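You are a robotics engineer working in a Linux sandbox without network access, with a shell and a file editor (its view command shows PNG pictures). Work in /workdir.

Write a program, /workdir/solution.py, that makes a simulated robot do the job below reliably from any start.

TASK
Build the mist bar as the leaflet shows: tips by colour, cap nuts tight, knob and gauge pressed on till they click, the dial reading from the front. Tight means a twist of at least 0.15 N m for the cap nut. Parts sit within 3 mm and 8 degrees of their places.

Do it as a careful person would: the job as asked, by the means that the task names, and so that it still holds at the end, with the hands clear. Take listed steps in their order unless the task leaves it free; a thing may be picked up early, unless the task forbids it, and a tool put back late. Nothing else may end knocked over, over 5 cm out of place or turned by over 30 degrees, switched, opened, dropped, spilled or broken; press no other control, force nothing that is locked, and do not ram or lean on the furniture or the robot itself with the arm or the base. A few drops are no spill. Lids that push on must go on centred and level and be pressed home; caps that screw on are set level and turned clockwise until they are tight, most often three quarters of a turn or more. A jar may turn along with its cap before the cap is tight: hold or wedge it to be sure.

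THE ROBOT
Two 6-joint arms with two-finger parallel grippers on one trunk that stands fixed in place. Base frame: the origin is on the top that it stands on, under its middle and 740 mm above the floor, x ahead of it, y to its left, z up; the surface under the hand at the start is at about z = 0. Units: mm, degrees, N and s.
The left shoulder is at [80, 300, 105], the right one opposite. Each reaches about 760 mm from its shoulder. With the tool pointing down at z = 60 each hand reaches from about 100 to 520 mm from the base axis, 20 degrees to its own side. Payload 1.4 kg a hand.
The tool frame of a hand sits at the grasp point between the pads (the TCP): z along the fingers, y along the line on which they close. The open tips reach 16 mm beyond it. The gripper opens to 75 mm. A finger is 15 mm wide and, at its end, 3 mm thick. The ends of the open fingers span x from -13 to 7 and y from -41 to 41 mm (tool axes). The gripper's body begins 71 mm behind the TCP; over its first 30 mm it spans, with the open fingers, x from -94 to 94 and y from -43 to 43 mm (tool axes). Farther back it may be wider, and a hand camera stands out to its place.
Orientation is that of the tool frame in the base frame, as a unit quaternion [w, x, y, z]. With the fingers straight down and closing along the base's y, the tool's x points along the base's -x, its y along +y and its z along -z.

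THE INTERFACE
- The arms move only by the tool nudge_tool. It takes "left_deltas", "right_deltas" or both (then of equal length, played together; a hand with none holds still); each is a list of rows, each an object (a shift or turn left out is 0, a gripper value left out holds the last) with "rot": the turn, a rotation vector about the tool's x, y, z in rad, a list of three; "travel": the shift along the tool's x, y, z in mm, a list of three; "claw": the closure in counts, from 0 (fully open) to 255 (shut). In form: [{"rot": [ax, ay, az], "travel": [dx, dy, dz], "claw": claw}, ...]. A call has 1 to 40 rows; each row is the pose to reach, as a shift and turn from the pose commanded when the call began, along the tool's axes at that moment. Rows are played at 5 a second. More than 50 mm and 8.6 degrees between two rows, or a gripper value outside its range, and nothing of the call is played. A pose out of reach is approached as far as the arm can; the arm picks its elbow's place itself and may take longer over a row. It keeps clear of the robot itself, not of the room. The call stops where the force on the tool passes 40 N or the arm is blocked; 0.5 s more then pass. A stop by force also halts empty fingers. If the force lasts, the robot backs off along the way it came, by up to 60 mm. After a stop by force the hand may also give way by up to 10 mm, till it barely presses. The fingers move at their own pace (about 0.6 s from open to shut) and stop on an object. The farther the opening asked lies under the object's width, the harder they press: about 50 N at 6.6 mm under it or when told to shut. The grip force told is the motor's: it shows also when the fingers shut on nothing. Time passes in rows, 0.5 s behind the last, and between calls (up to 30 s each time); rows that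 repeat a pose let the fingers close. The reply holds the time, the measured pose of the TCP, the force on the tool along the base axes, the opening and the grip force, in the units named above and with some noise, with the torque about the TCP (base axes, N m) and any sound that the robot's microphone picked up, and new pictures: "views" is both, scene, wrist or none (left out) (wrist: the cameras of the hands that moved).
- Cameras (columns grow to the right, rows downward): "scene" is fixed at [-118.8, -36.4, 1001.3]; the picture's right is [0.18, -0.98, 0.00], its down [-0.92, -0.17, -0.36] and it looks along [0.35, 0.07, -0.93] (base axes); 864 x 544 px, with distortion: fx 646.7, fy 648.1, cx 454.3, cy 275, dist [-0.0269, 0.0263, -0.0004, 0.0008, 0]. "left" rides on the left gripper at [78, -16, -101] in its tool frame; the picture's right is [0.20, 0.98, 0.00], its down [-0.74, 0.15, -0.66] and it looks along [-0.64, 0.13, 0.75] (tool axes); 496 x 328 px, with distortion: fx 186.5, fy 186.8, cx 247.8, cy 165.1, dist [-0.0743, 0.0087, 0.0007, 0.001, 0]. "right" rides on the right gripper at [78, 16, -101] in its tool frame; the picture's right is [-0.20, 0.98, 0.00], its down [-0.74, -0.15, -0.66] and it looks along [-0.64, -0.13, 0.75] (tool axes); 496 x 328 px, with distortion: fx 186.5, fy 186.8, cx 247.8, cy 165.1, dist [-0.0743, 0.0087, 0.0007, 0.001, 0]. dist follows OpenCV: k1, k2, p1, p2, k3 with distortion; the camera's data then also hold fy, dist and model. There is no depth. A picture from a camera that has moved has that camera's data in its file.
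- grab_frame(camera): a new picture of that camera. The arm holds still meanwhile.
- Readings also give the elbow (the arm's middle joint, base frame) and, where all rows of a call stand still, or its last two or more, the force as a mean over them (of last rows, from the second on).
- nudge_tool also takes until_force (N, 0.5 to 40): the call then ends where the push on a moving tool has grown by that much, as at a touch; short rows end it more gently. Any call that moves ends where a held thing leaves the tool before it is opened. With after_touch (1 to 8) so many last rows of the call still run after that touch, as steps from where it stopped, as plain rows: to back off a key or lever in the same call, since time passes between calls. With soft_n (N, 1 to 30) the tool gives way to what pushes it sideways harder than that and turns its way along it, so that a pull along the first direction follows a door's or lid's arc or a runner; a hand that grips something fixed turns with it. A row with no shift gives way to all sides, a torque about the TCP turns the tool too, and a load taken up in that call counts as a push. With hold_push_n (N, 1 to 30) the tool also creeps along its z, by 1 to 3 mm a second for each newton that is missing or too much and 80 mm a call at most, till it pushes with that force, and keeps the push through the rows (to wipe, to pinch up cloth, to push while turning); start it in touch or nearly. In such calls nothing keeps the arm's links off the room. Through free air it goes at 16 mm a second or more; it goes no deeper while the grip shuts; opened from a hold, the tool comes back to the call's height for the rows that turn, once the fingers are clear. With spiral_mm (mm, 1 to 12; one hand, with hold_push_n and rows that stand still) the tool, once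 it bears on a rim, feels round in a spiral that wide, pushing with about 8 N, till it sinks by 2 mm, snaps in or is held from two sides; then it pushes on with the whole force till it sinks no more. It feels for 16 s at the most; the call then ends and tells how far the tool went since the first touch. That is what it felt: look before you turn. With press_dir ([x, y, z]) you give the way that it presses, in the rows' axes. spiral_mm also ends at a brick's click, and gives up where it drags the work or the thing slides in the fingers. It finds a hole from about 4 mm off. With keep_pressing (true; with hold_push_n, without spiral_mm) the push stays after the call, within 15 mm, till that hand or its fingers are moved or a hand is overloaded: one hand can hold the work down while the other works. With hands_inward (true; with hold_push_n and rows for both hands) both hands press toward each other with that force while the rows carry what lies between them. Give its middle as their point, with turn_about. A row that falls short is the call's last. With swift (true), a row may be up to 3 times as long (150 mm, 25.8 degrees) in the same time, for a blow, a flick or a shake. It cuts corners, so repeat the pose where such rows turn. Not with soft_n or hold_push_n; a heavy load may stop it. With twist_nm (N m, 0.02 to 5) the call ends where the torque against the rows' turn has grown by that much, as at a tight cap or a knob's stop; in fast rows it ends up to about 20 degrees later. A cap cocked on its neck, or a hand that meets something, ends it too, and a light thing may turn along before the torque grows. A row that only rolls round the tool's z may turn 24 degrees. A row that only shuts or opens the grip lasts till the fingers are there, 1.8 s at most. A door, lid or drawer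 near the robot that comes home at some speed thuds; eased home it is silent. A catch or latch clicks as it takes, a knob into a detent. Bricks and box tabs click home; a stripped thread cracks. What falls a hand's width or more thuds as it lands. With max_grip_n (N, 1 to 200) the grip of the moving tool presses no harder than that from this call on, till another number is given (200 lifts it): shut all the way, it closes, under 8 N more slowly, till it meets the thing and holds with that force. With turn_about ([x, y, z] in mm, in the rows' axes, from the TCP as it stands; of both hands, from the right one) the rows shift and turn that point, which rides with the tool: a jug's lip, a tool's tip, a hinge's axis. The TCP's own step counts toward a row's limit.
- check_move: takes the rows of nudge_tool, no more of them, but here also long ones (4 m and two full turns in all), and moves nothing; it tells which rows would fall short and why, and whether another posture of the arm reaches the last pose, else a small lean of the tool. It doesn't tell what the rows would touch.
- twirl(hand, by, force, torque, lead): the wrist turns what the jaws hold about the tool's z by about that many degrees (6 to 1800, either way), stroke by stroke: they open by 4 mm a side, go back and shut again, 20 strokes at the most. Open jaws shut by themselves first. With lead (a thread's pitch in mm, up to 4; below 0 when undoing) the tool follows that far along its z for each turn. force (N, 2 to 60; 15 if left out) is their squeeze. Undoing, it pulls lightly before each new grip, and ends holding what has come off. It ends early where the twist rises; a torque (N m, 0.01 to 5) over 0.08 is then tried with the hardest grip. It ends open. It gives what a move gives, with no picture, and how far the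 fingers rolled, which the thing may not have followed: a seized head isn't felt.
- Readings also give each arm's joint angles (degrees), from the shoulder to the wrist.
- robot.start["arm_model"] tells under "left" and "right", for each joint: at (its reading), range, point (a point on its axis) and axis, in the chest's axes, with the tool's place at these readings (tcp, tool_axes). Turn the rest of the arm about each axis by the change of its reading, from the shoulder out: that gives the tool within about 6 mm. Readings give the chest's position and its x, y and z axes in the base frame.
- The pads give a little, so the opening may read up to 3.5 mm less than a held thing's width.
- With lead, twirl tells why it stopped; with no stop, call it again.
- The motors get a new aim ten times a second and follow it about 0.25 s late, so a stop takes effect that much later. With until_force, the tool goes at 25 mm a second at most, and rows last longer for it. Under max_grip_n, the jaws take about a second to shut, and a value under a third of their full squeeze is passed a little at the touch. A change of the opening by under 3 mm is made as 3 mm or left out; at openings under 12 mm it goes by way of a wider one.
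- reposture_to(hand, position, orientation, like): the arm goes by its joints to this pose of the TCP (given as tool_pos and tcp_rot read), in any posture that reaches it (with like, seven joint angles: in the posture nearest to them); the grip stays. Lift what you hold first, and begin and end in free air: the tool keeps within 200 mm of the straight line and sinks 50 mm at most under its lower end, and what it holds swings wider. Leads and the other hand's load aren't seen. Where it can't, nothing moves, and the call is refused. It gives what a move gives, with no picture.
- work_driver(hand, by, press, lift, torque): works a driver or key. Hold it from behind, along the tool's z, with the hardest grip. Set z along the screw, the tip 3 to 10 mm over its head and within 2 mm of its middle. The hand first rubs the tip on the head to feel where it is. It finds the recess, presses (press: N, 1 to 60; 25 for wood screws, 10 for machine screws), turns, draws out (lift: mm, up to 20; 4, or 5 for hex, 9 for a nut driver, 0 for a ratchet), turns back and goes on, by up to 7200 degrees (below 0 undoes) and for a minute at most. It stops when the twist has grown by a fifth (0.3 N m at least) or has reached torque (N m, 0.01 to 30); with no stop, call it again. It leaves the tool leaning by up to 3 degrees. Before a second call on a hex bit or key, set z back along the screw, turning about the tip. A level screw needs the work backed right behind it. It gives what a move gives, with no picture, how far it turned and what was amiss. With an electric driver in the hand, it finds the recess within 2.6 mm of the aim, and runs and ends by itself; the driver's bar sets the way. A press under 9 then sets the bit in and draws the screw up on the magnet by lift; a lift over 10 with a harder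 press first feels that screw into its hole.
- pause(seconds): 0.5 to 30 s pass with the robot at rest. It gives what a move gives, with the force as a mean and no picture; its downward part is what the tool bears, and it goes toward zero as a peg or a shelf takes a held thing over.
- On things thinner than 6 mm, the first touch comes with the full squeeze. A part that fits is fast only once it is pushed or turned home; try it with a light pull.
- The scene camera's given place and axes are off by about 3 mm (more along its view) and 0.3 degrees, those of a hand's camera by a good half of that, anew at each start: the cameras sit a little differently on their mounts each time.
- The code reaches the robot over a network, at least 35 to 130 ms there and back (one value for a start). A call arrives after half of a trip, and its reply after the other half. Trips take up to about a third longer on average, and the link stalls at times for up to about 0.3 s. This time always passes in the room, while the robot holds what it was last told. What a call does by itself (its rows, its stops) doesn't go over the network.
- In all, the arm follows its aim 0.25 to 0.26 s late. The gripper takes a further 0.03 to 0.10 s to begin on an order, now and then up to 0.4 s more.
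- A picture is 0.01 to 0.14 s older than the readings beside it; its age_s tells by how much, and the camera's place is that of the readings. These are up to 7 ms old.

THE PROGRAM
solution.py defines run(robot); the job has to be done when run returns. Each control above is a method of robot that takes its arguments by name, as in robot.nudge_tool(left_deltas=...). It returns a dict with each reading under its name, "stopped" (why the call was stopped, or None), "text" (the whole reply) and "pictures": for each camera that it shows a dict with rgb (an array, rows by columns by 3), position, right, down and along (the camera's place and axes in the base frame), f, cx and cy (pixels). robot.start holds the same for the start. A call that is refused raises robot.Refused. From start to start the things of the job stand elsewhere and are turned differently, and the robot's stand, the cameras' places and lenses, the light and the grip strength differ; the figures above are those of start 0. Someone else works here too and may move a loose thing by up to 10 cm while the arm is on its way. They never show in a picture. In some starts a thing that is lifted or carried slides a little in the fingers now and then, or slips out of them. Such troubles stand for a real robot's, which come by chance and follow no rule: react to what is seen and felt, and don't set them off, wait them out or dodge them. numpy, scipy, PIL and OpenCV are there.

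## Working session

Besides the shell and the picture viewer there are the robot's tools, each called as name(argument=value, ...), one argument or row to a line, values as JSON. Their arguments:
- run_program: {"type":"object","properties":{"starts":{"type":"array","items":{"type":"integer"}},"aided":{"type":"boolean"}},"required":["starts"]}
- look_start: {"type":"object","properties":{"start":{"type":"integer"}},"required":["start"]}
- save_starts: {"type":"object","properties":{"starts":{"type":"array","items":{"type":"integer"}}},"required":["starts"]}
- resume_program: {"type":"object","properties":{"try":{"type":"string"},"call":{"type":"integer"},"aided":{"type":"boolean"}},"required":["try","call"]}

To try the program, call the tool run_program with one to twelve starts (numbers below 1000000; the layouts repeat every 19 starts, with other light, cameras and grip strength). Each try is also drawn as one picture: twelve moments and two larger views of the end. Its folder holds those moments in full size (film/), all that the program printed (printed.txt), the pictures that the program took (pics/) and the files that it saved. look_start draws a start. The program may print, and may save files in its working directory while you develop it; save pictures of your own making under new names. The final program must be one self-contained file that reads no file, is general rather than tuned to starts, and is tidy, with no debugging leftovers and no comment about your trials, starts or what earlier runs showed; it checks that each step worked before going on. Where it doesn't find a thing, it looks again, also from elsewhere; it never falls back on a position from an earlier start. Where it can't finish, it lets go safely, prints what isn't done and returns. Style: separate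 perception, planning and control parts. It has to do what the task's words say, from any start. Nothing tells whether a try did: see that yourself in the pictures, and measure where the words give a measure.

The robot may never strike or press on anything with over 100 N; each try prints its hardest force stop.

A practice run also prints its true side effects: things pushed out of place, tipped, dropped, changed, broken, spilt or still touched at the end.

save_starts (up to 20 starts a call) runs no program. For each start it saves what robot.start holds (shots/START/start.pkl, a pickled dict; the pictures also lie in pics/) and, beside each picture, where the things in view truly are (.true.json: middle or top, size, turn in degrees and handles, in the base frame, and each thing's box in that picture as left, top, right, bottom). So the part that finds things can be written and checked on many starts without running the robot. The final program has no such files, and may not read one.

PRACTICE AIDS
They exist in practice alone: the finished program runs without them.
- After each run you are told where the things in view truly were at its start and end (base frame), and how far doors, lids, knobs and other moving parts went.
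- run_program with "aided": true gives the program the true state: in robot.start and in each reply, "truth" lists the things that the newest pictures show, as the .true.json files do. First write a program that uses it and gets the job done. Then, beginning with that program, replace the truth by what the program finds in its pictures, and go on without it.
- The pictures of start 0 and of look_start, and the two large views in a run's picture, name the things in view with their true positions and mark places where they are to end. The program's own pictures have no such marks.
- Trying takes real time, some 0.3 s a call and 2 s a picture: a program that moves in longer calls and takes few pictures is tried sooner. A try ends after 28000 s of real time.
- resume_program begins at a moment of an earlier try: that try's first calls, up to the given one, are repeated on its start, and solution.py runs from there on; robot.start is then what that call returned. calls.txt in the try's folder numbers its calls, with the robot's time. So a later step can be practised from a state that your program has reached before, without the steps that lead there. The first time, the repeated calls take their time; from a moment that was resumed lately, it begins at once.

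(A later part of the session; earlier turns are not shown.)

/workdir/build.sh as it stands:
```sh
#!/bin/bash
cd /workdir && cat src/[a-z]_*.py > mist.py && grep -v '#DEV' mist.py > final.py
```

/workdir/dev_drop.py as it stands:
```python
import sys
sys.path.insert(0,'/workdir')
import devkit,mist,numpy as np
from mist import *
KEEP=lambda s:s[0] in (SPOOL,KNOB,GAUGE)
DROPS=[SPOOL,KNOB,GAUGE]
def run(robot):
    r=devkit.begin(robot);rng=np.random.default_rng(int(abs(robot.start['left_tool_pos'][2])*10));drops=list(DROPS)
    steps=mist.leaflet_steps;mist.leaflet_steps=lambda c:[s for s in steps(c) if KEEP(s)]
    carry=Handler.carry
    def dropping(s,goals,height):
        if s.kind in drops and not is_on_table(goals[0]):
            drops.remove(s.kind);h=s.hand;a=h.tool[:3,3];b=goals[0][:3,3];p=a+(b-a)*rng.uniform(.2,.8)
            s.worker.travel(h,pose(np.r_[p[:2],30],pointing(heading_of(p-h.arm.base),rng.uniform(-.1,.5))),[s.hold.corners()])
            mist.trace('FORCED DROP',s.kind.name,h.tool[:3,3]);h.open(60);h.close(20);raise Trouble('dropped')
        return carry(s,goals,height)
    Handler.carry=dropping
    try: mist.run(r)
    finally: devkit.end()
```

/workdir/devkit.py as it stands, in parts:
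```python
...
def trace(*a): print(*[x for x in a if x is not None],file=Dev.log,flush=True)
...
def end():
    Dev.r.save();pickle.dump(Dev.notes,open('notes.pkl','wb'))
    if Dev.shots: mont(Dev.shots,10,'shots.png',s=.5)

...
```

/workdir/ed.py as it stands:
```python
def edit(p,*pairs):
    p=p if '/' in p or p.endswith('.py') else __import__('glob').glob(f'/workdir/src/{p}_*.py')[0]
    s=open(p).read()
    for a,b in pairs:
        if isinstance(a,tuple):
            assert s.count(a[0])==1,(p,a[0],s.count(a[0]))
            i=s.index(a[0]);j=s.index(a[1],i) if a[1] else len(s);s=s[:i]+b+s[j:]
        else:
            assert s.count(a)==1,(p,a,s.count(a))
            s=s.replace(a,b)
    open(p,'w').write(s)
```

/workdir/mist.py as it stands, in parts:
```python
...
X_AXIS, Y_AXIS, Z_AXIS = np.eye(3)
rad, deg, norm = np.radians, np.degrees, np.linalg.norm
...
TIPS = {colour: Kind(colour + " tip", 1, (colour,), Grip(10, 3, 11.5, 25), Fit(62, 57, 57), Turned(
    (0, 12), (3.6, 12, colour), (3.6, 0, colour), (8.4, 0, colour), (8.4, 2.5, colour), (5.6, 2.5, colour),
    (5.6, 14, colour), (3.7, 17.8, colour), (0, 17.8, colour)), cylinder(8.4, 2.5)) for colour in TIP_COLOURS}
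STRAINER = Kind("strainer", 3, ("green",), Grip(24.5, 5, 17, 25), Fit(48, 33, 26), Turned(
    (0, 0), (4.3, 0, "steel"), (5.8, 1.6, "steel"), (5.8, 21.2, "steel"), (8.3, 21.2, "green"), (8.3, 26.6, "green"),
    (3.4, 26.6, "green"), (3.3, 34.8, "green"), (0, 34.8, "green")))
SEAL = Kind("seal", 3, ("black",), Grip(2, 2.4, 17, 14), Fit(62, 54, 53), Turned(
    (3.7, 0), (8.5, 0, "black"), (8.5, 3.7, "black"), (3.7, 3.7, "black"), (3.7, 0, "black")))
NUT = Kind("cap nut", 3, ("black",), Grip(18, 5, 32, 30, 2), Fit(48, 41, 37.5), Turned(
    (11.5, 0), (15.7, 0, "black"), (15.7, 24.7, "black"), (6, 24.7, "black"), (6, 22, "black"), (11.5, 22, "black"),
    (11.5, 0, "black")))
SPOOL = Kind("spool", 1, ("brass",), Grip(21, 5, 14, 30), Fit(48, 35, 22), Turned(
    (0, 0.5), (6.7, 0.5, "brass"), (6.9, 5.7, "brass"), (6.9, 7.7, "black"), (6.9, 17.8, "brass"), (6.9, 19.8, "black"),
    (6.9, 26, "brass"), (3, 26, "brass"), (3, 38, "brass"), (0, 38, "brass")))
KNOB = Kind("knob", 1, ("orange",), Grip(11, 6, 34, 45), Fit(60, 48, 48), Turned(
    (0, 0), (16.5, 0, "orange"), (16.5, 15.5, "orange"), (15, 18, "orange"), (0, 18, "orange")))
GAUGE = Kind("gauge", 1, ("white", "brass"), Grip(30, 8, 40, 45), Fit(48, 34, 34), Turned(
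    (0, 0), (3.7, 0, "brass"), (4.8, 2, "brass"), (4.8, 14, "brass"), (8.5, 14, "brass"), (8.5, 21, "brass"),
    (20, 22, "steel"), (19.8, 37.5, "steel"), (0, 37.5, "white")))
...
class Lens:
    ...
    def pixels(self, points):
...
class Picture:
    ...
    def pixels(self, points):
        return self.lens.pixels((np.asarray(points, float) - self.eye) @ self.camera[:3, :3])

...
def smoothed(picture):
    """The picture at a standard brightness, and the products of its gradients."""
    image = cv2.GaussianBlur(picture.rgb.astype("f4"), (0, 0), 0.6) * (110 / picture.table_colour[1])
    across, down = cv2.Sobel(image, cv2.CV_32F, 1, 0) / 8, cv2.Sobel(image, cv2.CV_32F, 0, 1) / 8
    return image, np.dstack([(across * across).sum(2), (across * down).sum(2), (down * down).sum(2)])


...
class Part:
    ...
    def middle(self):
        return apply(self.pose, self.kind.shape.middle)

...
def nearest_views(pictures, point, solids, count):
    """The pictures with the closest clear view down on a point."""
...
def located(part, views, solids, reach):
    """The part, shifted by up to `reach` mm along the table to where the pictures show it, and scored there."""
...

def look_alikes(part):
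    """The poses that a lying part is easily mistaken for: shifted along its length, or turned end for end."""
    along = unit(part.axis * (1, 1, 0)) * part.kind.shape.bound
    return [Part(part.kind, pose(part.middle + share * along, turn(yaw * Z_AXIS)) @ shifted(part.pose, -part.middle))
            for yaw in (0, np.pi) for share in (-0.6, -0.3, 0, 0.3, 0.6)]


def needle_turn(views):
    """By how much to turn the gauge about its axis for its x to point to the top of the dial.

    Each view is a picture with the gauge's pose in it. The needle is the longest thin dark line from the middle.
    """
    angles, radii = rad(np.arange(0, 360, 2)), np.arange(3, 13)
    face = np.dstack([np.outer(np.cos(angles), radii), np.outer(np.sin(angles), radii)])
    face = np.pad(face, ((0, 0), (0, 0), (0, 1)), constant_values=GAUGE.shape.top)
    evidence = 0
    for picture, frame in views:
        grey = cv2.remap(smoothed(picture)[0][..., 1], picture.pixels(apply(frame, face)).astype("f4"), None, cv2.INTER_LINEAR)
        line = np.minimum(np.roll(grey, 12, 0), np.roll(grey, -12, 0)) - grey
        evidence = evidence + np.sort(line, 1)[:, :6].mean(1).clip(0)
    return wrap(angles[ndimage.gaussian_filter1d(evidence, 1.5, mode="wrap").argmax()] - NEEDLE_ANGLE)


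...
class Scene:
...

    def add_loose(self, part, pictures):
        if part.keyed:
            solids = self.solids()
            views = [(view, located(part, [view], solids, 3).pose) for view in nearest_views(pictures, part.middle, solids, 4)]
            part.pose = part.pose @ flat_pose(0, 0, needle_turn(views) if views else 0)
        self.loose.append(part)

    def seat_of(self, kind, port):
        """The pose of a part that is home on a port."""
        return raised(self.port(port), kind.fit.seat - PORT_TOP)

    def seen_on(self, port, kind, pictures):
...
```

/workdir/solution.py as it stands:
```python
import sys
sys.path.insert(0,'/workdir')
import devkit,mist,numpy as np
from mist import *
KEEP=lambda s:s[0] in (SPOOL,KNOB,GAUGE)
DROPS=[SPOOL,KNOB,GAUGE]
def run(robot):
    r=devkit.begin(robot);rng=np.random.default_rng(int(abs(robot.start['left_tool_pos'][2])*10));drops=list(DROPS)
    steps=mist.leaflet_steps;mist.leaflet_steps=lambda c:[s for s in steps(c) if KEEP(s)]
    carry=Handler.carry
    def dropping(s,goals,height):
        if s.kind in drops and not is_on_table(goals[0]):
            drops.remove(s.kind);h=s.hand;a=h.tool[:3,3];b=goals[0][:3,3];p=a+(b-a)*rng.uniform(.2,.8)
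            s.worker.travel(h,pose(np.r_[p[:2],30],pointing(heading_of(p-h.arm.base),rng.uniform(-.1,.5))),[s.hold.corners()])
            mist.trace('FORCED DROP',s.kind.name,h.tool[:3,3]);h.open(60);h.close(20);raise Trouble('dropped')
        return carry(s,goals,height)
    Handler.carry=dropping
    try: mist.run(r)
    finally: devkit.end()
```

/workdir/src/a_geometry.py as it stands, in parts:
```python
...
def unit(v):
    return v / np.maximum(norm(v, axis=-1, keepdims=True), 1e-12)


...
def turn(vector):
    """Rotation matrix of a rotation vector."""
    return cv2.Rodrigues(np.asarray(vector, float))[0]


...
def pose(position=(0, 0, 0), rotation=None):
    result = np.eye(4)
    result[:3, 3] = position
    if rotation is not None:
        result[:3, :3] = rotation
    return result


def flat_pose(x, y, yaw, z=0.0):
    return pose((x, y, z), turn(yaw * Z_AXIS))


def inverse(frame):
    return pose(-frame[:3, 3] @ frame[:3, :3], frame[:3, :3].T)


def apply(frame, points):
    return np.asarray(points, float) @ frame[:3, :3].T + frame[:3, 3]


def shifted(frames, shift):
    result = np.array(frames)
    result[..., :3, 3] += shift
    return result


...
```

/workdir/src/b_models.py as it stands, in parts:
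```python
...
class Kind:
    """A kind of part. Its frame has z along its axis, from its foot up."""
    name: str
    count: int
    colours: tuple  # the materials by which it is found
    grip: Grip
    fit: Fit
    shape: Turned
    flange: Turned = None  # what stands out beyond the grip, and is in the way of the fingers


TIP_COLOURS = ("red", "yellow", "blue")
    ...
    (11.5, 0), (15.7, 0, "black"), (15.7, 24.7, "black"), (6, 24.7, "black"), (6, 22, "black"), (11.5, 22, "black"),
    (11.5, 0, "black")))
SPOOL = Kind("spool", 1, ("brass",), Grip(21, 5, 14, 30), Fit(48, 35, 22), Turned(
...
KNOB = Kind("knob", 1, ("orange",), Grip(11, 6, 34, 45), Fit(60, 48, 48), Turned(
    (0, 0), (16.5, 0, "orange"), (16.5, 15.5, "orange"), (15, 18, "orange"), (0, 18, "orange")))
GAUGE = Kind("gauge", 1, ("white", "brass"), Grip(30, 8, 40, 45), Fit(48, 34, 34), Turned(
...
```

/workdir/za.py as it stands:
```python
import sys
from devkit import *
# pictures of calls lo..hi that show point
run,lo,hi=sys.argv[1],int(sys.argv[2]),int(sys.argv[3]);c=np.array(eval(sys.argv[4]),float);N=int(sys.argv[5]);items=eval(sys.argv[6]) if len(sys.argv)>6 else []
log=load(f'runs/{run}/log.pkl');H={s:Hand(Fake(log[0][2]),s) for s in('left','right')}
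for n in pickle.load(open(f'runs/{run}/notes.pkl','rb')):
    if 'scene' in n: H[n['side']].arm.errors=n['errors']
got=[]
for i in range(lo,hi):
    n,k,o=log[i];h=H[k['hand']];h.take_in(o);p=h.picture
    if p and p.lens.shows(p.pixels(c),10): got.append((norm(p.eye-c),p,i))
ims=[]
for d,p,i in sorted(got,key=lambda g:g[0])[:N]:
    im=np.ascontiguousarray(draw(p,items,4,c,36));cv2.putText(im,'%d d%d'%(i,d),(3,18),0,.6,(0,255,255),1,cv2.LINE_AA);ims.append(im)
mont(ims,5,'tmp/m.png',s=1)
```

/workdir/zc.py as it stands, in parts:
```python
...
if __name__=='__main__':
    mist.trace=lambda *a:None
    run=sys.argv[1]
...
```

```bash
cd /workdir; for k in 1 2 5; do echo == $k; grep -a "^[a-z ]* [0-4] \(left\|right\)\|TROUBLE\|put down\|FORCED\|NO MOVE\|snapped\|home?\|closed" runs/030_start$k/log.txt | cut -c1-130; done; echo == 3; awk '/FORCED DROP knob/{f=1} f' runs/030_start3/log.txt | head -62 | cut -c1-150
```

```text
== 1
spool 0 left 0/0 30/0 cost 2.2 [404.75  93.28  18.75] -> [375.6   65.07  22.  ] call 26
  closed 12.9 mid [ 1.76 -0.02 12.44] T(4.5 1.6 0.3) t1 z0-38
FORCED DROP spool [383.54  72.78 116.25]
TROUBLE dropped 44
spool 0 left -4/12 0/12 cost 11.5 [419.73 106.09   6.9 ] -> [284.75 304.     6.9 ] call 70
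  closed 12.9 mid [ 1.34  0.09 10.44] T(2.0 3.2 1.5) t90 z-2-16
  put down 1.42 [1.   0.03 0.  ] T(1.7 0.1 0.1) t90 z-2-17
spool 0 left 2/-24 -75/54 cost 14.5 [299.29 303.94   6.9 ] -> [144.  16.   0.] call 96
  closed 12.9 mid [ 1.57  0.51 11.75] T(1.5 -0.5 -1.2) t90 z-2-16
  put down 1.41 [0. 0. 1.] T(1.5 3.1 0.3) t0 z0-38
spool 0 left -75/0 -105/0 cost 2.5 [145.52  10.89  18.75] -> [375.6   65.07  22.  ] call 122
  closed 12.9 mid [-0.18  0.7  11.56] T(1.5 2.2 0.3) t1 z0-38
TROUBLE the spool jams 156
  put down 1.17 [0. 0. 1.] T(3.1 1.1 0.3) t0 z0-38
spool 0 left 0/0 -75/0 cost 3.8 [352.11 305.44  18.75] -> [375.6   65.07  22.  ] call 199
  closed 12.9 mid [-0.28 -0.17 11.27] T(3.0 1.9 0.3) t0 z0-38
  home? T(0.4 0.0 -0.2) t0 z22-60 yaw 138
knob 0 left -15/0 30/0 cost 0.8 [364.86 203.8    9.  ] -> [375.6   65.07  48.  ] call 232
  closed 33.1 mid [-0.57 -0.09 10.64] T(2.5 1.2 0.5) t0 z0-18
FORCED DROP knob [368.11 169.4  107.05]
TROUBLE dropped 252
knob 0 left 0/0 -105/0 cost 1.9 [368.54 170.58   9.  ] -> [375.6   65.07  48.  ] call 279
  closed 33.1 mid [-0.02  0.06 11.2 ] T(2.3 0.6 1.2) t0 z0-18
  snapped before 23 yaw 12
  home? T(0.4 0.1 0.0) t0 z48-66 yaw 12
gauge 4 right -14/0 15/0 cost 0.0 [ 377.8  -382.09   22.75] -> [ 376.03 -184.93   34.  ] call 315
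  closed 39.1 mid [-0.21  0.19 17.  ] T(0.4 -2.0 0.2) t1 z4-43
FORCED DROP gauge [ 378.14 -290.67  125.64]
TROUBLE dropped 334
gauge 4 right -24/0 -15/0 cost 1.2 [ 378.06 -291.97   22.74] -> [ 376.03 -184.93   34.  ] call 362
  closed 39.1 mid [ 0.82  0.19 18.08] T(2.4 -0.9 0.3) t0 z4-42
  snapped before 23 yaw -90
  home? T(-0.2 -0.5 0.2) t0 z34-72 yaw -90
== 2
spool 0 left -45/0 -30/0 cost 1.0 [260.57  32.77  18.75] -> [325.52 164.7   22.  ] call 27
  closed 12.9 mid [ 1.31  0.52 11.73] T(1.3 0.3 0.2) t0 z0-38
FORCED DROP spool [276.12  63.94 117.61]
TROUBLE dropped 43
spool 0 right 72/0 45/0 cost 8.6 [253.87  28.17   6.9 ] -> [ 82.39 -93.61   6.9 ] call 69
  closed 13.1 mid [ 1.91  0.11 10.67] T(1.3 0.2 -1.1) t90 z-1-15
  put down 1.31 [0.72 0.7  0.  ] T(0.2 -0.7 0.1) t90 z0-14
spool 0 left -136/36 150/-42 cost 9.0 [ 95.76 -79.3    6.9 ] -> [112.  80.   0.] call 93
  closed 12.9 mid [-0.97 -0.82 14.85] T(0.6 -0.0 -3.9) t90 z0-14
  put down 1.73 [0. 0. 1.] T(0.4 3.7 0.2) t0 z0-38
spool 0 left -45/0 0/0 cost 2.1 [115.6   81.29  18.75] -> [325.52 164.7   22.  ] call 119
  closed 13.1 mid [ 1.39  0.46 11.54] T(0.7 2.3 0.2) t1 z0-38
  home? T(0.2 0.0 -0.2) t0 z22-60 yaw 22
knob 0 left 15/0 -30/0 cost 0.3 [399.54 329.35   9.  ] -> [325.52 164.7   48.  ] call 149
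  closed 32.9 mid [-0.23  0.48 11.12] T(1.5 -0.2 0.6) t0 z0-18
FORCED DROP knob [383.19 289.05 107.12]
TROUBLE dropped 169
knob 0 left 0/0 0/0 cost 1.3 [381.8 290.1   9. ] -> [325.52 164.7   48.  ] call 199
  closed 32.9 mid [ 0.09  0.03 11.63] T(1.8 1.7 0.3) t0 z0-18
  snapped before 23 yaw 119
  home? T(0.2 -0.0 0.0) t0 z48-66 yaw 119
gauge 4 right 46/0 15/0 cost 0.1 [ 248.19 -231.02   22.75] -> [326.17 -85.3   34.  ] call 234
  closed 39.1 mid [-1.18 -0.02 17.58] T(0.1 0.4 0.3) t0 z4-42
FORCED DROP gauge [ 304.78 -126.16  125.  ]
TROUBLE dropped 251
gauge 4 right 87/42 75/-49 cost 0.8 [ 308.83 -154.95   20.04] -> [ 304. -336.    0.] call 278
  closed 38.9 mid [-9.33 -0.61 18.01] T(-0.3 0.5 -0.0) t90 z-6-46
  put down 1.83 [0. 0. 1.] T(-0.1 -0.7 0.2) t0 z0-38
gauge 4 right -12/0 -15/0 cost 1.3 [ 304.11 -336.29   18.75] -> [326.17 -85.3   34.  ] call 300
  closed 39.3 mid [-0.13  0.22 17.8 ] T(1.8 -1.8 0.2) t0 z0-38
  snapped before 23 yaw -88
  home? T(-0.5 -0.1 0.2) t0 z34-72 yaw -88
== 5
spool 0 left 0/0 0/0 cost 2.4 [ 116.94 -122.67   18.75] -> [375.86  63.46  22.  ] call 26
  closed 13.0 mid [-0.13  1.02 12.7 ] T(-1.3 1.1 0.2) t1 z0-38
FORCED DROP spool [309.46  15.14 119.06]
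TROUBLE dropped 43
spool 0 left -45/0 -75/0 cost 2.2 [310.33  13.75  18.75] -> [375.86  63.46  22.  ] call 69
  closed 13.0 mid [ 1.09  0.18 11.27] T(0.8 3.1 0.2) t0 z0-38
  home? T(-1.2 0.5 -0.2) t0 z22-60 yaw 112
knob 0 left 30/0 0/0 cost 0.8 [491.78 164.42   9.  ] -> [375.86  63.46  48.  ] call 104
  closed 33.0 mid [-1.6   0.05 13.42] T(2.6 1.4 3.8) t0 z2-20
FORCED DROP knob [463.61 130.98 109.01]
TROUBLE dropped 121
knob 0 left -29/46 0/46 cost 1.8 [477.91 126.37  16.5 ] -> [407.  272.   16.5] call 154
  closed 32.2 mid [ 2.48  0.19 12.41] T(6.5 -0.5 0.5) t85 z-6-40
  put down 1.6 [ 1.   -0.02  0.  ] T(5.1 1.7 -0.5) t85 z-6-39
knob 0 left -1/-12 -75/47 cost 4.2 [414.93 271.25  16.5 ] -> [144.  48.   0.] call 175
  closed 32.8 mid [ 1.37 -0.06 10.31] T(2.7 0.9 0.5) t85 z-6-39
  put down 1.59 [0. 0. 1.] T(2.3 2.8 -0.0) t0 z0-18
knob 0 left -75/0 -75/0 cost 1.5 [143.67  47.2    9.  ] -> [375.86  63.46  48.  ] call 195
  closed 32.8 mid [ 0.82  0.17 11.36] T(1.2 0.9 -2.8) t0 z0-18
  snapped before 27 yaw -22
  home? T(-1.2 -0.2 0.0) t0 z48-66 yaw -22
gauge 4 right 1/0 0/0 cost 0.0 [ 248.82 -329.65   22.75] -> [ 376.33 -186.54   34.  ] call 232
  closed 39.2 mid [-0.71  0.18 17.77] T(0.4 1.5 0.2) t0 z4-42
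FORCED DROP gauge [ 328.9  -240.91  124.75]
TROUBLE dropped 248
gauge 4 right 47/0 30/0 cost 1.1 [ 328.32 -242.1    18.75] -> [ 376.33 -186.54   34.  ] call 275
TROUBLE the gauge is not where it was 279
gauge 4 right -22/0 75/53 cost 0.1 [ 377.8  -259.72   14.13] -> [160. -16.   0.] call 308
  closed 39.5 mid [ 8.4   0.7  13.44] T(1.8 -1.4 0.9) t51 z-19-49
  put down 1.51 [0. 0. 1.] T(2.7 2.6 0.3) t0 z0-38
gauge 4 right 83/0 -30/0 cost 2.3 [158.34 -17.59  18.75] -> [ 376.33 -186.54   34.  ] call 329
  closed 39.4 mid [-0.36 -0.21 17.88] T(0.9 1.2 0.3) t0 z0-38
  snapped before 23 yaw -90
  home? T(-1.1 0.8 0.2) t0 z34-72 yaw -90
== 3
FORCED DROP knob [387.53  64.52 109.88]
TROUBLE dropped 119
LOOK AGAIN 122
knob 0 left -30/10 -75/10 cost 2.6 [357.87 102.49   9.  ] -> [376.39 -34.93  48.  ] call 147
   track 1.66 (0.3 -1.3 0.0) T(1.5 1.8 -0.0) t180 z0-18
   track 1.56 (0.6 -0.9 0.0) T(1.4 2.8 -0.0) t180 z0-18
  floor 5.0 err -0.2 [0.2, -0.2, 5.1]
   track 1.48 (0.6 0.8 0.0) T(0.5 2.5 0.2) t180 z0-18
   track 1.51 (-0.6 1.1 -0.0) T(0.4 1.2 0.2) t180 z0-18
   track 1.47 (-0.5 -0.4 -0.0) T(1.1 1.4 0.2) t180 z0-18
  take tries 3 miss [-0.37  0.42 -0.43]
  closed 32.8 mid [-0.09  0.02 12.35] T(1.1 1.4 0.2) t180 z0-18
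   slip? 1.40/1.40 [ 0.37 -0.19 -0.46] -0 T(0.6 0.9 0.1) t180 z29-47
   slip? 1.39/1.39 [ 0.35  0.34 -0.64] -0 T(1.7 -0.9 -0.9) t180 z86-104
  carry -75/10 164
   hover 3 (-0.3 -3.2 -1.5) lean 1 T(0.7 -1.0 -1.5) t179 z60-79
   rim z -2.2 then (-2.1 -3.3 -0.3) T(-0.1 -1.3 -0.3) t179 z60-78
   hover 6 (-0.5 -1.0 -3.6) lean 1 T(-0.3 -1.9 0.4) t179 z63-82
  peck 1.7 [-7.4, 8.9, -2.2]
   hover 7 (-0.3 0.8 -0.4) lean 3 T(-0.6 -1.2 0.6) t177 z60-81
  peck 1.5 [-1.2, 1.3, 1.8]
   hover 7 (0.3 -0.2 0.2) lean 3 T(-0.7 -1.0 0.3) t177 z59-80
  peck 1.3 [0.8, -0.7, 3.8]
   hover 4 (0.2 0.4 -3.1) lean 3 T(-1.0 -1.4 0.9) t177 z62-83
  peck 1.4 [-3.0, 2.3, 0.4]
   hover 4 (0.7 0.6 -2.3) lean 4 T(-0.7 -1.4 0.7) t176 z62-83
  peck 0.8 [-1.0, 1.1, 0.2]
   hover 7 (-3.3 -2.8 -6.0) lean 3 T(-0.5 -1.6 1.0) t177 z66-86
  peck 1.2 [4.9, -5.2, 3.8]
   hover 4 (0.3 -0.3 -2.5) lean 4 T(-0.8 -1.4 1.5) t176 z62-83
  peck 1.5 [-7.3, 8.0, -2.6]
   hover 7 (0.1 -0.7 -4.0) lean 5 T(-0.4 -0.9 1.0) t176 z63-85
  peck 0.9 [7.8, -7.8, 5.8]
   slip? 1.30/1.30 [ 0.46 -0.13 -0.93] -0 T(0.9 0.2 0.6) t179 z85-104
  carry -75/10 254
   hover 5 (0.2 -3.1 -1.4) lean 1 T(-0.2 -1.6 -0.4) t179 z61-80
   rim z -1.5 then (-0.2 -3.2 -0.2) T(-0.6 -1.7 -0.2) t178 z59-79
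   hover 4 (-0.3 0.2 -1.7) lean 0 T(-0.3 -1.6 0.3) t179 z62-81
  peck 1.3 [5.5, -4.3, 3.0]
   hover 7 (0.3 0.2 -4.1) lean 1 T(0.2 -1.6 -0.1) t179 z63-82
  peck 2.3 [-7.8, 8.4, -2.8]
   hover 7 (0.7 0.3 -1.4) lean 1 T(-1.3 -1.1 0.6) t179 z62-81
  peck 1.8 [1.0, -0.4, 2.1]
   hover 7 (0.5 0.3 -1.1) lean 1 T(-1.5 -1.1 1.9) t179 z62-81
  peck 1.8 [-0.5, -0.4, 2.1]
   hover 1 (-1.3 -0.1 -2.9) lean 2 T(-1.3 -2.1 1.1) t179 z64-83
  peck 2.0 [-6.4, 6.2, -2.0]
   hover 6 (-1.7 -0.1 -2.6) lean 1 T(-0.6 -1.3 0.4) t178 z62-82
  peck 1.5 [6.8, -7.0, 4.3]
   hover 6 (1.3 0.5 -2.8) lean 2 T(-1.2 -2.0 1.2) t177 z63-83
  peck 1.6 [0.7, -2.1, 3.7]
   hover 7 (0.9 1.4 0.3) lean 1 T(-1.7 -1.9 2.3) t178 z61-81
  peck 1.3 [5.5, -5.6, 2.8]
TROUBLE the knob does not go in 341
   slip? 1.37/1.37 [ 0.75 -0.52 -0.89] -0 T(-0.9 0.4 1.3) t180 z88-106
  carry -15/10 346
  put down 1.6 [0. 0. 1.] T(-0.2 0.5 -0.0) t180 z0-18
LOOK AGAIN 354
knob 0 left -15/10 -15/10 cost 3.8 [347.07 210.77   9.  ] -> [376.39 -34.93  48.  ] call 375
   track 1.64 (0.8 -1.4 0.0) T(0.5 0.8 -0.0) t180 z0-18
   track 1.54 (0.5 -0.5 0.0) T(0.2 1.5 -0.0) t180 z0-18
  floor 5.0 err -0.3 [-2.0, 1.5, 3.7]
```

```bash
cd /workdir; export OMP_NUM_THREADS=1; python za.py 030_start3 122 156 "(358,102.5,9)" 10; cp tmp/m.png tmp/m1.png; python za.py 030_start3 1 110 "(396,112,9)" 5; cp tmp/m.png tmp/m2.png; python za.py 030_start5 121 160 "(480,126,16)" 5; python - <<'E'
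import cv2,numpy as np
cv2.imwrite('/workdir/tmp/m.png',np.vstack([cv2.imread('/workdir/tmp/m1.png'),cv2.imread('/workdir/tmp/m2.png'),cv2.imread('/workdir/tmp/m.png')]))
E
grep -a -B14 "spool jams" runs/030_start1/log.txt | cut -c1-150
```

```text
  put down 1.41 [0. 0. 1.] T(1.5 3.1 0.3) t0 z0-38
spool 0 left -75/0 -105/0 cost 2.5 [145.52  10.89  18.75] -> [375.6   65.07  22.  ] call 122
   track 1.14 (1.2 1.3 0.0) T(-0.1 3.9 0.2) t0 z0-38
   track 1.15 (-1.9 1.0 -0.0) T(-0.5 1.8 0.3) t0 z0-38
   track 1.21 (0.4 -0.1 0.0) T(-0.5 2.2 0.3) t0 z0-38
  take tries 1 miss [-0.36 -0.32  0.19]
  closed 12.9 mid [-0.18  0.7  11.56] T(1.5 2.2 0.3) t1 z0-38
   slip? 1.24/1.24 [-0.09  0.05 -0.32] 0 T(1.1 1.1 0.3) t1 z28-67
   slip? 1.27/1.27 [-0.04 -0.21 -0.23] 0 T(0.2 1.7 4.0) t1 z91-130
  carry -90/0 134
   hover 7 (-0.8 -4.5 -3.8) lean 1 T(-1.6 -1.1 3.9) t2 z56-94
   rim z 5.0 then (2.8 -2.6 0.1) T(1.1 0.3 -0.2) t1 z48-86
   hover 2 (0.1 -0.3 -2.2) lean 1 T(1.7 -0.5 -1.5) t0 z49-87
  peck 5.2 [-5.6, 5.4, -2.4]
TROUBLE the spool jams 156
```

View /workdir/tmp/m.png

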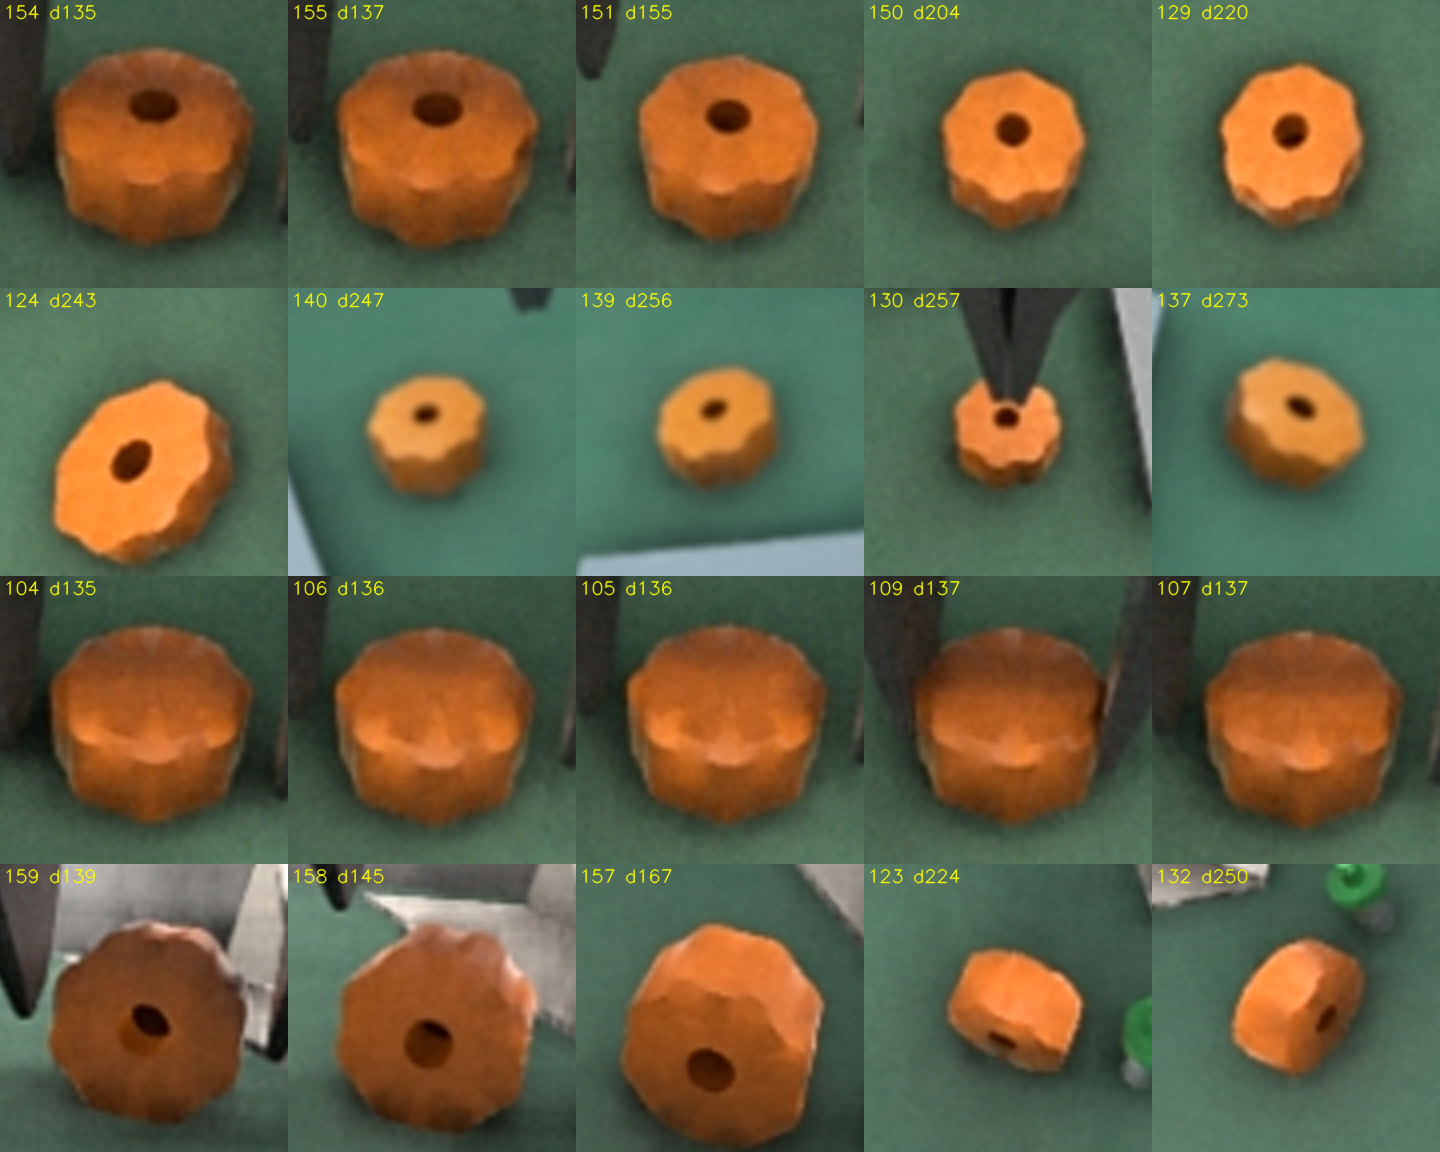

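```bash
cd /workdir; export OMP_NUM_THREADS=1; cat > t.py <<'E'
from ed import edit
edit('b',('''    flange: Turned = None  # what stands out beyond the grip, and is in the way of the fingers
''','''    flange: Turned = None  # what stands out beyond the grip, and is in the way of the fingers
    socket: float = None   # the radius of the hole in its foot, where little else tells foot from top
'''),
('''    (11.5, 0, "black")))''','''    (11.5, 0, "black")), socket=11.5)'''),
('''(0, 18, "orange")))''','''(0, 18, "orange")), socket=4)'''))
edit('e',
(('def look_alikes','def needle_turn'),'''def end_for_end(part):
    """The part, turned half round about a level or upright line through its middle."""
    flip = pose(part.kind.shape.middle, turn(np.pi * X_AXIS)) @ pose(-part.kind.shape.middle)
    return Part(part.kind, part.pose @ flip, part.score)


def look_alikes(part):
    """The poses that a lying part is easily mistaken for: shifted along its length, or turned end for end."""
    along = unit(part.axis * (1, 1, 0)) * part.kind.shape.bound
    return [Part(part.kind, pose(part.middle + share * along, turn(yaw * Z_AXIS)) @ shifted(part.pose, -part.middle))
            for yaw in (0, np.pi) for share in (-0.6, -0.3, 0, 0.3, 0.6)]


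def face_brightness(picture, frame, height, radii, angles):
    """The picture's brightness on a part's flat face, by angle and radius."""
    face = np.dstack([np.outer(np.cos(angles), radii), np.outer(np.sin(angles), radii)])
    face = np.pad(face, ((0, 0), (0, 0), (0, 1)), constant_values=height)
    return cv2.remap(smoothed(picture)[0].mean(2), picture.pixels(apply(frame, face)).astype("f4"), None, cv2.INTER_LINEAR)


def socket_evidence(kind, views):
    """How much some views, each a picture with the part's pose in it, speak for its dark socket being at its foot."""
    radii, evidence = (0.7 * kind.socket, (kind.socket + kind.shape.radius) / 2), 0.0
    for (picture, frame), (height, side) in itertools.product(views, ((0, -1), (kind.shape.top, 1))):
        facing = side * unit(apply(inverse(frame), picture.eye) - height * Z_AXIS)[2]
        if facing > 0.3:
            inside, outside = np.median(face_brightness(picture, frame, height, radii, rad(np.arange(0, 360, 15))), 0)
            trace('    socket', kind.name, side, '%.2f %.2f' % (facing, inside / outside), frame[:3, 3].round(), frame[2, 2].round(1))  #DEV
            evidence += side * facing * (min(inside / outside, 1) - 0.75)
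    return evidence


'''),
(('    angles, radii = rad(np.arange(0, 360, 2))','        line = np.minimum'),'''    angles, evidence = rad(np.arange(0, 360, 2)), 0
    for picture, frame in views:
        grey = face_brightness(picture, frame, GAUGE.shape.top, np.arange(3, 13), angles)
'''),
(('    def add_loose','    def seat_of'),'''    def add_loose(self, part, pictures):
        """Takes note of a part, after a close look at which way round it is."""
        solids = self.solids()
        views = [(view, located(part, [view], solids, 3).pose) for view in nearest_views(pictures, part.middle, solids, 5)]
        if part.kind.socket and socket_evidence(part.kind, views) < 0:
            part.pose = part.pose @ pose(part.kind.shape.top * Z_AXIS, turn(np.pi * X_AXIS))
        if part.keyed and views:
            part.pose = part.pose @ flat_pose(0, 0, needle_turn(views[:4]))
        self.loose.append(part)

'''),
(('def end_for_end','def look_alikes'),''))
edit('dev_drop.py',('KEEP=lambda s:s[0] in (SPOOL,KNOB,GAUGE)\nDROPS=[SPOOL,KNOB,GAUGE]','KEEP=lambda s:s[1]==2\nDROPS=[STRAINER,SEAL,*TIPS.values(),NUT,NUT]'),('rng.uniform(-.1,.5)','rng.uniform(.2,.7)'))
E
python t.py; ./build.sh; sed -i 's/mist.trace=lambda \*a:None/mist.trace=lambda *a:None if not os.environ.get("V") else print(*a)/' zc.py; V=1 python zc.py 030_start3 122 > tmp/a.txt & V=1 python zc.py 030_start5 124 > tmp/b.txt; wait; cat tmp/a.txt tmp/b.txt | cut -c1-200; cp dev_drop.py solution.py
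```

```text
    socket knob 1 0.93 0.39 [358. 102.   0.] 1.0
    socket knob 1 0.86 0.33 [357. 102.   0.] 1.0
    socket knob 1 0.70 0.56 [358. 103.   0.] 1.0
    socket knob 1 0.71 0.55 [359. 103.   0.] 1.0
    socket knob 1 0.84 0.39 [358. 103.   0.] 1.0
    socket cap nut 1 0.97 1.00 [ 260. -151.    0.] 1.0
    socket cap nut 1 0.90 0.99 [ 260. -152.    0.] 1.0
    socket cap nut 1 0.78 0.99 [ 260. -152.    0.] 1.0
    socket cap nut 1 0.80 0.99 [ 261. -153.    0.] 1.0
    socket cap nut 1 0.62 0.94 [ 260. -154.    0.] 1.0
    socket cap nut 1 0.79 1.05 [239. -66.   0.] 1.0
    socket cap nut 1 0.91 1.00 [239. -65.   0.] 1.0
    socket cap nut 1 0.76 0.99 [241. -66.   0.] 1.0
    socket cap nut 1 0.85 0.99 [239. -66.   0.] 1.0
    socket cap nut 1 0.82 0.99 [240. -64.   0.] 1.0
    socket cap nut 1 0.93 1.01 [ 312. -243.    0.] 1.0
    socket cap nut 1 0.93 1.01 [ 311. -244.    0.] 1.0
    socket cap nut 1 0.84 0.97 [ 312. -243.    0.] 1.0
    socket cap nut 1 0.72 1.00 [ 312. -243.    0.] 1.0
    socket cap nut 1 0.62 0.98 [ 314. -244.    0.] 1.0
030_start3 | 122 | 22 | 18s | missing | [] | knob 1.67 [358. 102.   9.] e1 L180/180 0.8+0.9 0.8+0.9 0.8+1.0 0.8+0.9 0.8+0.9 | strainer 1.19 [131. 148.  17.] e2 L0/0 0.4+0.9 0.3+0.8 0.3+0.8 0.1+0.1 | s
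    socket knob -1 0.49 0.63 [470. 131.  16.] 0.0
    socket knob -1 0.50 0.58 [470. 131.  16.] 0.0
    socket knob -1 0.79 0.52 [469. 132.  16.] 0.0
    socket cap nut 1 0.97 1.02 [210. -90.   0.] 1.0
    socket cap nut 1 0.71 1.03 [210. -91.   0.] 1.0
    socket cap nut 1 0.84 1.02 [210. -90.   0.] 1.0
    socket cap nut 1 0.72 1.00 [210. -90.   0.] 1.0
    socket cap nut 1 0.77 1.02 [208. -93.   0.] 1.0
    socket cap nut 1 0.89 1.01 [276. -64.   0.] 1.0
    socket cap nut 1 0.81 1.00 [275. -63.   0.] 1.0
    socket cap nut 1 0.85 1.02 [274. -64.   0.] 1.0
    socket cap nut 1 0.86 0.99 [274. -63.   0.] 1.0
    socket cap nut 1 0.73 1.00 [275. -62.   0.] 1.0
    socket cap nut 1 0.89 1.01 [247.  -1.   0.] 1.0
    socket cap nut 1 0.88 1.01 [246.  -0.   0.] 1.0
    socket cap nut 1 0.96 1.01 [245.  -2.   0.] 1.0
    socket cap nut 1 0.96 1.03 [244.   1.   0.] 1.0
    socket cap nut 1 0.81 0.98 [246.  -2.   0.] 1.0
030_start5 | 124 | 24 | 23s | missing | [] | knob 1.59 [478. 126.  16.] e1 L90/85 0.7+0.9 0.7+0.9 0.5+0.8 0.7+0.9 0.4+0.8 | strainer 1.26 [100. 119.  17.] e5 L0/0 0.5+0.9 0.3+0.8 0.4+0.8 | yellow tip 
```

run_program(
  starts=[9,10,12,13],
  aided=true,
)

```text
start 9: the program ran to its end; ended at 1555 s after 515 calls; force stops 0; side effects: none; picture: runs/031_start9/film.png
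truly, at the start (base frame, mm): green strainer middle [252.0, 205.0, 18.0], turned -67.0 degrees; black seal middle [216.0, 115.0, 14.0], turned -67.0 degrees; green strainer middle [396.0, 164.0, 18.0], turned -158.0 degrees; black seal middle [237.0, 64.0, 14.0], turned -67.0 degrees; yellow spray tip middle [203.0, -328.0, 13.0], turned 32.0 degrees; green strainer middle [138.0, -139.0, 18.0], turned 76.0 degrees; black seal middle [258.0, 13.0, 14.0], turned -67.0 degrees; brass valve spool middle [307.0, -159.0, 19.0], turned -63.0 degrees; cap nut middle [216.0, -81.0, 13.0], turned -82.0 degrees; cap nut middle [245.0, -133.0, 13.0], turned -98.0 degrees; cap nut middle [263.0, -217.0, 13.0], turned -68.0 degrees; orange valve knob middle [378.0, 79.0, 9.0], turned 92.0 degrees; pressure gauge middle [267.0, -432.0, 23.0], turned -84.0 degrees; leaflet middle [535.0, -208.0, 133.0], turned -95.0 degrees; tip board middle [235.0, -395.0, 7.0], turned -84.0 degrees; strainer board middle [261.0, 74.0, 9.0], turned -67.0 degrees
truly, at the end (base frame, mm): green strainer middle [377.0, -160.0, 44.0], turned -135.0 degrees; black seal middle [216.0, 115.0, 14.0], turned -68.0 degrees; red spray tip middle [205.0, -439.0, 13.0], turned 17.0 degrees; green strainer middle [396.0, 164.0, 18.0], turned -158.0 degrees; black seal middle [323.0, -39.0, 2.0], turned -20.0 degrees; yellow spray tip middle [377.0, -160.0, 66.0], turned -15.0 degrees; green strainer middle [181.0, -150.0, 8.0], turned -172.0 degrees; black seal middle [376.0, -160.0, 55.0], turned -121.0 degrees; blue spray tip middle [204.0, -398.0, 13.0], turned -84.0 degrees; brass valve spool middle [307.0, -159.0, 19.0], turned -63.0 degrees; cap nut middle [216.0, -81.0, 13.0], turned -82.0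 degrees; cap nut middle [355.0, -134.0, 47.0], turned -71.0 degrees; cap nut middle [263.0, -217.0, 13.0], turned -68.0 degrees; orange valve knob middle [378.0, 79.0, 9.0], turned 92.0 degrees; pressure gauge middle [267.0, -432.0, 23.0], turned -84.0 degrees; tip board middle [235.0, -395.0, 7.0], turned -84.0 degrees
Trying again, as dropped.
Trying again, as dropped.
Trying again, as the right hand does not reach far enough.
Trying again, as dropped.
/workdir/mist.py:1096: RuntimeWarning: invalid value encountered in scalar divide
  trace('    socket', kind.name, side, '%.2f %.2f' % (facing, inside / outside), frame[:3, 3].round(), frame[2, 2].round(1))  #DEV
/workdir/mist.py:1097: RuntimeWarning: invalid value encountered in scalar divide
  evidence += side * facing * (min(inside / outside, 1) - 0.75)
Not done: the cap nut on port 3 from the left.

start 10: the program ran to its end; ended at 1326 s after 538 calls; force stops 0; side effects: none; picture: runs/031_start10/film.png
truly, at the start (base frame, mm): green strainer middle [148.0, -101.0, 18.0], turned -56.0 degrees; black seal middle [251.0, 93.0, 14.0], turned -92.0 degrees; red spray tip middle [276.0, -444.0, 13.0], turned -70.0 degrees; green strainer middle [167.0, -56.0, 18.0], turned -111.0 degrees; black seal middle [249.0, 38.0, 14.0], turned -92.0 degrees; yellow spray tip middle [260.0, -350.0, 13.0], turned -156.0 degrees; green strainer middle [274.0, -85.0, 18.0], turned -6.0 degrees; black seal middle [247.0, -16.0, 14.0], turned -92.0 degrees; blue spray tip middle [257.0, -393.0, 13.0], turned -70.0 degrees; cap nut middle [213.0, -118.0, 13.0], turned -106.0 degrees; cap nut middle [301.0, -144.0, 13.0], turned 164.0 degrees; cap nut middle [288.0, -231.0, 13.0], turned 135.0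 degrees; orange valve knob middle [470.0, 128.0, 9.0], turned 179.0 degrees; pressure gauge middle [327.0, -410.0, 23.0], turned -70.0 degrees; tip board middle [287.0, -382.0, 7.0], turned -70.0 degrees; leaflet middle [625.0, -99.0, 133.0], turned -89.0 degrees
truly, at the end (base frame, mm): green strainer middle [148.0, -101.0, 18.0], turned -56.0 degrees; red spray tip middle [276.0, -444.0, 13.0], turned -70.0 degrees; green strainer middle [377.0, -160.0, 44.0], turned 175.0 degrees; black seal middle [313.0, -80.0, 2.0], turned -35.0 degrees; yellow spray tip middle [335.0, -574.0, 7.0], turned 55.0 degrees; green strainer middle [242.0, -143.0, 8.0], turned -74.0 degrees; black seal middle [376.0, -159.0, 55.0], turned 176.0 degrees; blue spray tip middle [257.0, -393.0, 13.0], turned -70.0 degrees; brass valve spool middle [138.0, -526.0, 7.0], turned 91.0 degrees; cap nut middle [213.0, -118.0, 13.0], turned -106.0 degrees; cap nut middle [301.0, -144.0, 13.0], turned 164.0 degrees; cap nut middle [288.0, -231.0, 13.0], turned 135.0 degrees; pressure gauge middle [327.0, -410.0, 23.0], turned -70.0 degrees; tip board middle [287.0, -382.0, 7.0], turned -70.0 degrees; strainer board middle [275.0, 37.0, 9.0], turned -93.0 degrees
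Trying again, as dropped.
Trying again, as dropped.
Trying again, as dropped.
Trying again, as the fingers did not close on the yellow tip.
Trying again, as the fingers did not close on the yellow tip.
Trying again, as the fingers did not close on the yellow tip.
Trying again, as the fingers did not close on the yellow tip.
Trying again, as the fingers did not close on the yellow tip.
Trying again, as the fingers did not close on the yellow tip.
Not done: the yellow tip on port 3 from the left.
Not done: the cap nut on port 3 from the left.

start 12: the program ran to its end; ended at 1348 s after 595 calls; force stops 0; side effects: none; picture: runs/031_start12/film.png
truly, at the start (base frame, mm): green strainer middle [130.0, 136.0, 18.0], turned 43.0 degrees; red spray tip middle [183.0, -313.0, 13.0], turned -87.0 degrees; green strainer middle [130.0, 0.0, 18.0], turned -113.0 degrees; black seal middle [199.0, 192.0, 14.0], turned -90.0 degrees; yellow spray tip middle [177.0, -203.0, 13.0], turned -87.0 degrees; green strainer middle [236.0, 87.0, 18.0], turned 176.0 degrees; black seal middle [199.0, 137.0, 14.0], turned -90.0 degrees; blue spray tip middle [180.0, -258.0, 13.0], turned -87.0 degrees; brass valve spool middle [147.0, -44.0, 19.0], turned 133.0 degrees; cap nut middle [204.0, 45.0, 13.0], turned 1.0 degrees; cap nut middle [256.0, -39.0, 13.0], turned -87.0 degrees; cap nut middle [243.0, -118.0, 13.0], turned -94.0 degrees; orange valve knob middle [335.0, 202.0, 9.0], turned 163.0 degrees; pressure gauge middle [242.0, -295.0, 23.0], turned -87.0 degrees; tip board middle [212.0, -256.0, 7.0], turned -87.0 degrees; strainer board middle [225.0, 192.0, 9.0], turned -90.0 degrees
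truly, at the end (base frame, mm): red spray tip middle [183.0, -313.0, 13.0], turned -87.0 degrees; green strainer middle [130.0, 0.0, 18.0], turned -113.0 degrees; yellow spray tip middle [327.0, -10.0, 66.0], turned -135.0 degrees; green strainer middle [236.0, 87.0, 18.0], turned 176.0 degrees; black seal middle [282.0, 43.0, 2.0], turned -93.0 degrees; blue spray tip middle [180.0, -258.0, 13.0], turned -87.0 degrees; brass valve spool middle [147.0, -44.0, 19.0], turned 133.0 degrees; cap nut middle [327.0, -10.0, 51.0], turned -75.0 degrees; cap nut middle [226.0, -40.0, 13.0], turned -65.0 degrees; cap nut middle [278.0, -66.0, 13.0], turned -71.0 degrees; orange valve knob middle [335.0, 202.0, 9.0], turned 163.0 degrees; pressure gauge middle [242.0, -295.0, 23.0], turned -87.0 degrees; tip board middle [212.0, -256.0, 7.0], turned -87.0 degrees; strainer board middle [225.0, 192.0, 9.0], turned -90.0 degrees
Trying again, as dropped.
Trying again, as dropped.
Trying again, as dropped.
Trying again, as the fingers did not close on the yellow tip.
Trying again, as the fingers did not close on the yellow tip.
Trying again, as dropped.
Trying again, as dropped.

start 13: the program ran to its end; ended at 1024 s after 434 calls; force stops 0; side effects: none; picture: runs/031_start13/film.png
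truly, at the start (base frame, mm): green strainer middle [441.0, 40.0, 18.0], turned -13.0 degrees; black seal middle [232.0, 95.0, 14.0], turned -90.0 degrees; red spray tip middle [271.0, -475.0, 13.0], turned -94.0 degrees; green strainer middle [136.0, -26.0, 18.0], turned 101.0 degrees; black seal middle [232.0, 40.0, 14.0], turned -90.0 degrees; yellow spray tip middle [279.0, -365.0, 13.0], turned -94.0 degrees; green strainer middle [275.0, -79.0, 18.0], turned -15.0 degrees; black seal middle [232.0, -15.0, 14.0], turned -90.0 degrees; blue spray tip middle [275.0, -420.0, 13.0], turned -94.0 degrees; brass valve spool middle [99.0, -37.0, 19.0], turned 170.0 degrees; cap nut middle [208.0, -103.0, 13.0], turned -116.0 degrees; cap nut middle [292.0, -138.0, 13.0], turned -106.0 degrees; cap nut middle [201.0, -172.0, 13.0], turned -69.0 degrees; orange valve knob middle [393.0, 122.0, 9.0], turned -57.0 degrees; pressure gauge middle [332.0, -464.0, 23.0], turned -94.0 degrees; leaflet middle [552.0, -276.0, 133.0], turned -97.0 degrees
truly, at the end (base frame, mm): green strainer middle [441.0, 40.0, 18.0], turned -13.0 degrees; black seal middle [232.0, 95.0, 14.0], turned -90.0 degrees; red spray tip middle [271.0, -475.0, 13.0], turned -94.0 degrees; black seal middle [314.0, -62.0, 2.0], turned -36.0 degrees; yellow spray tip middle [376.0, -160.0, 66.0], turned -75.0 degrees; green strainer middle [294.0, -76.0, 8.0], turned -102.0 degrees; blue spray tip middle [275.0, -420.0, 13.0], turned -94.0 degrees; brass valve spool middle [99.0, -37.0, 19.0], turned 170.0 degrees; cap nut middle [311.0, -99.0, 15.0], turned 118.0 degrees; cap nut middle [250.0, -178.0, 16.0], turned -12.0 degrees; cap nut middle [377.0, -160.0, 51.0], turned 166.0 degrees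; orange valve knob middle [393.0, 122.0, 9.0], turned -57.0 degrees; pressure gauge middle [332.0, -464.0, 23.0], turned -94.0 degrees; tip board middle [307.0, -422.0, 7.0], turned -94.0 degrees; leaflet middle [552.0, -276.0, 133.0], turned -97.0 degrees; strainer board middle [258.0, 40.0, 9.0], turned -90.0 degrees
Trying again, as dropped.
Trying again, as dropped.
Trying again, as dropped.
Trying again, as dropped.
Trying again, as dropped.
```

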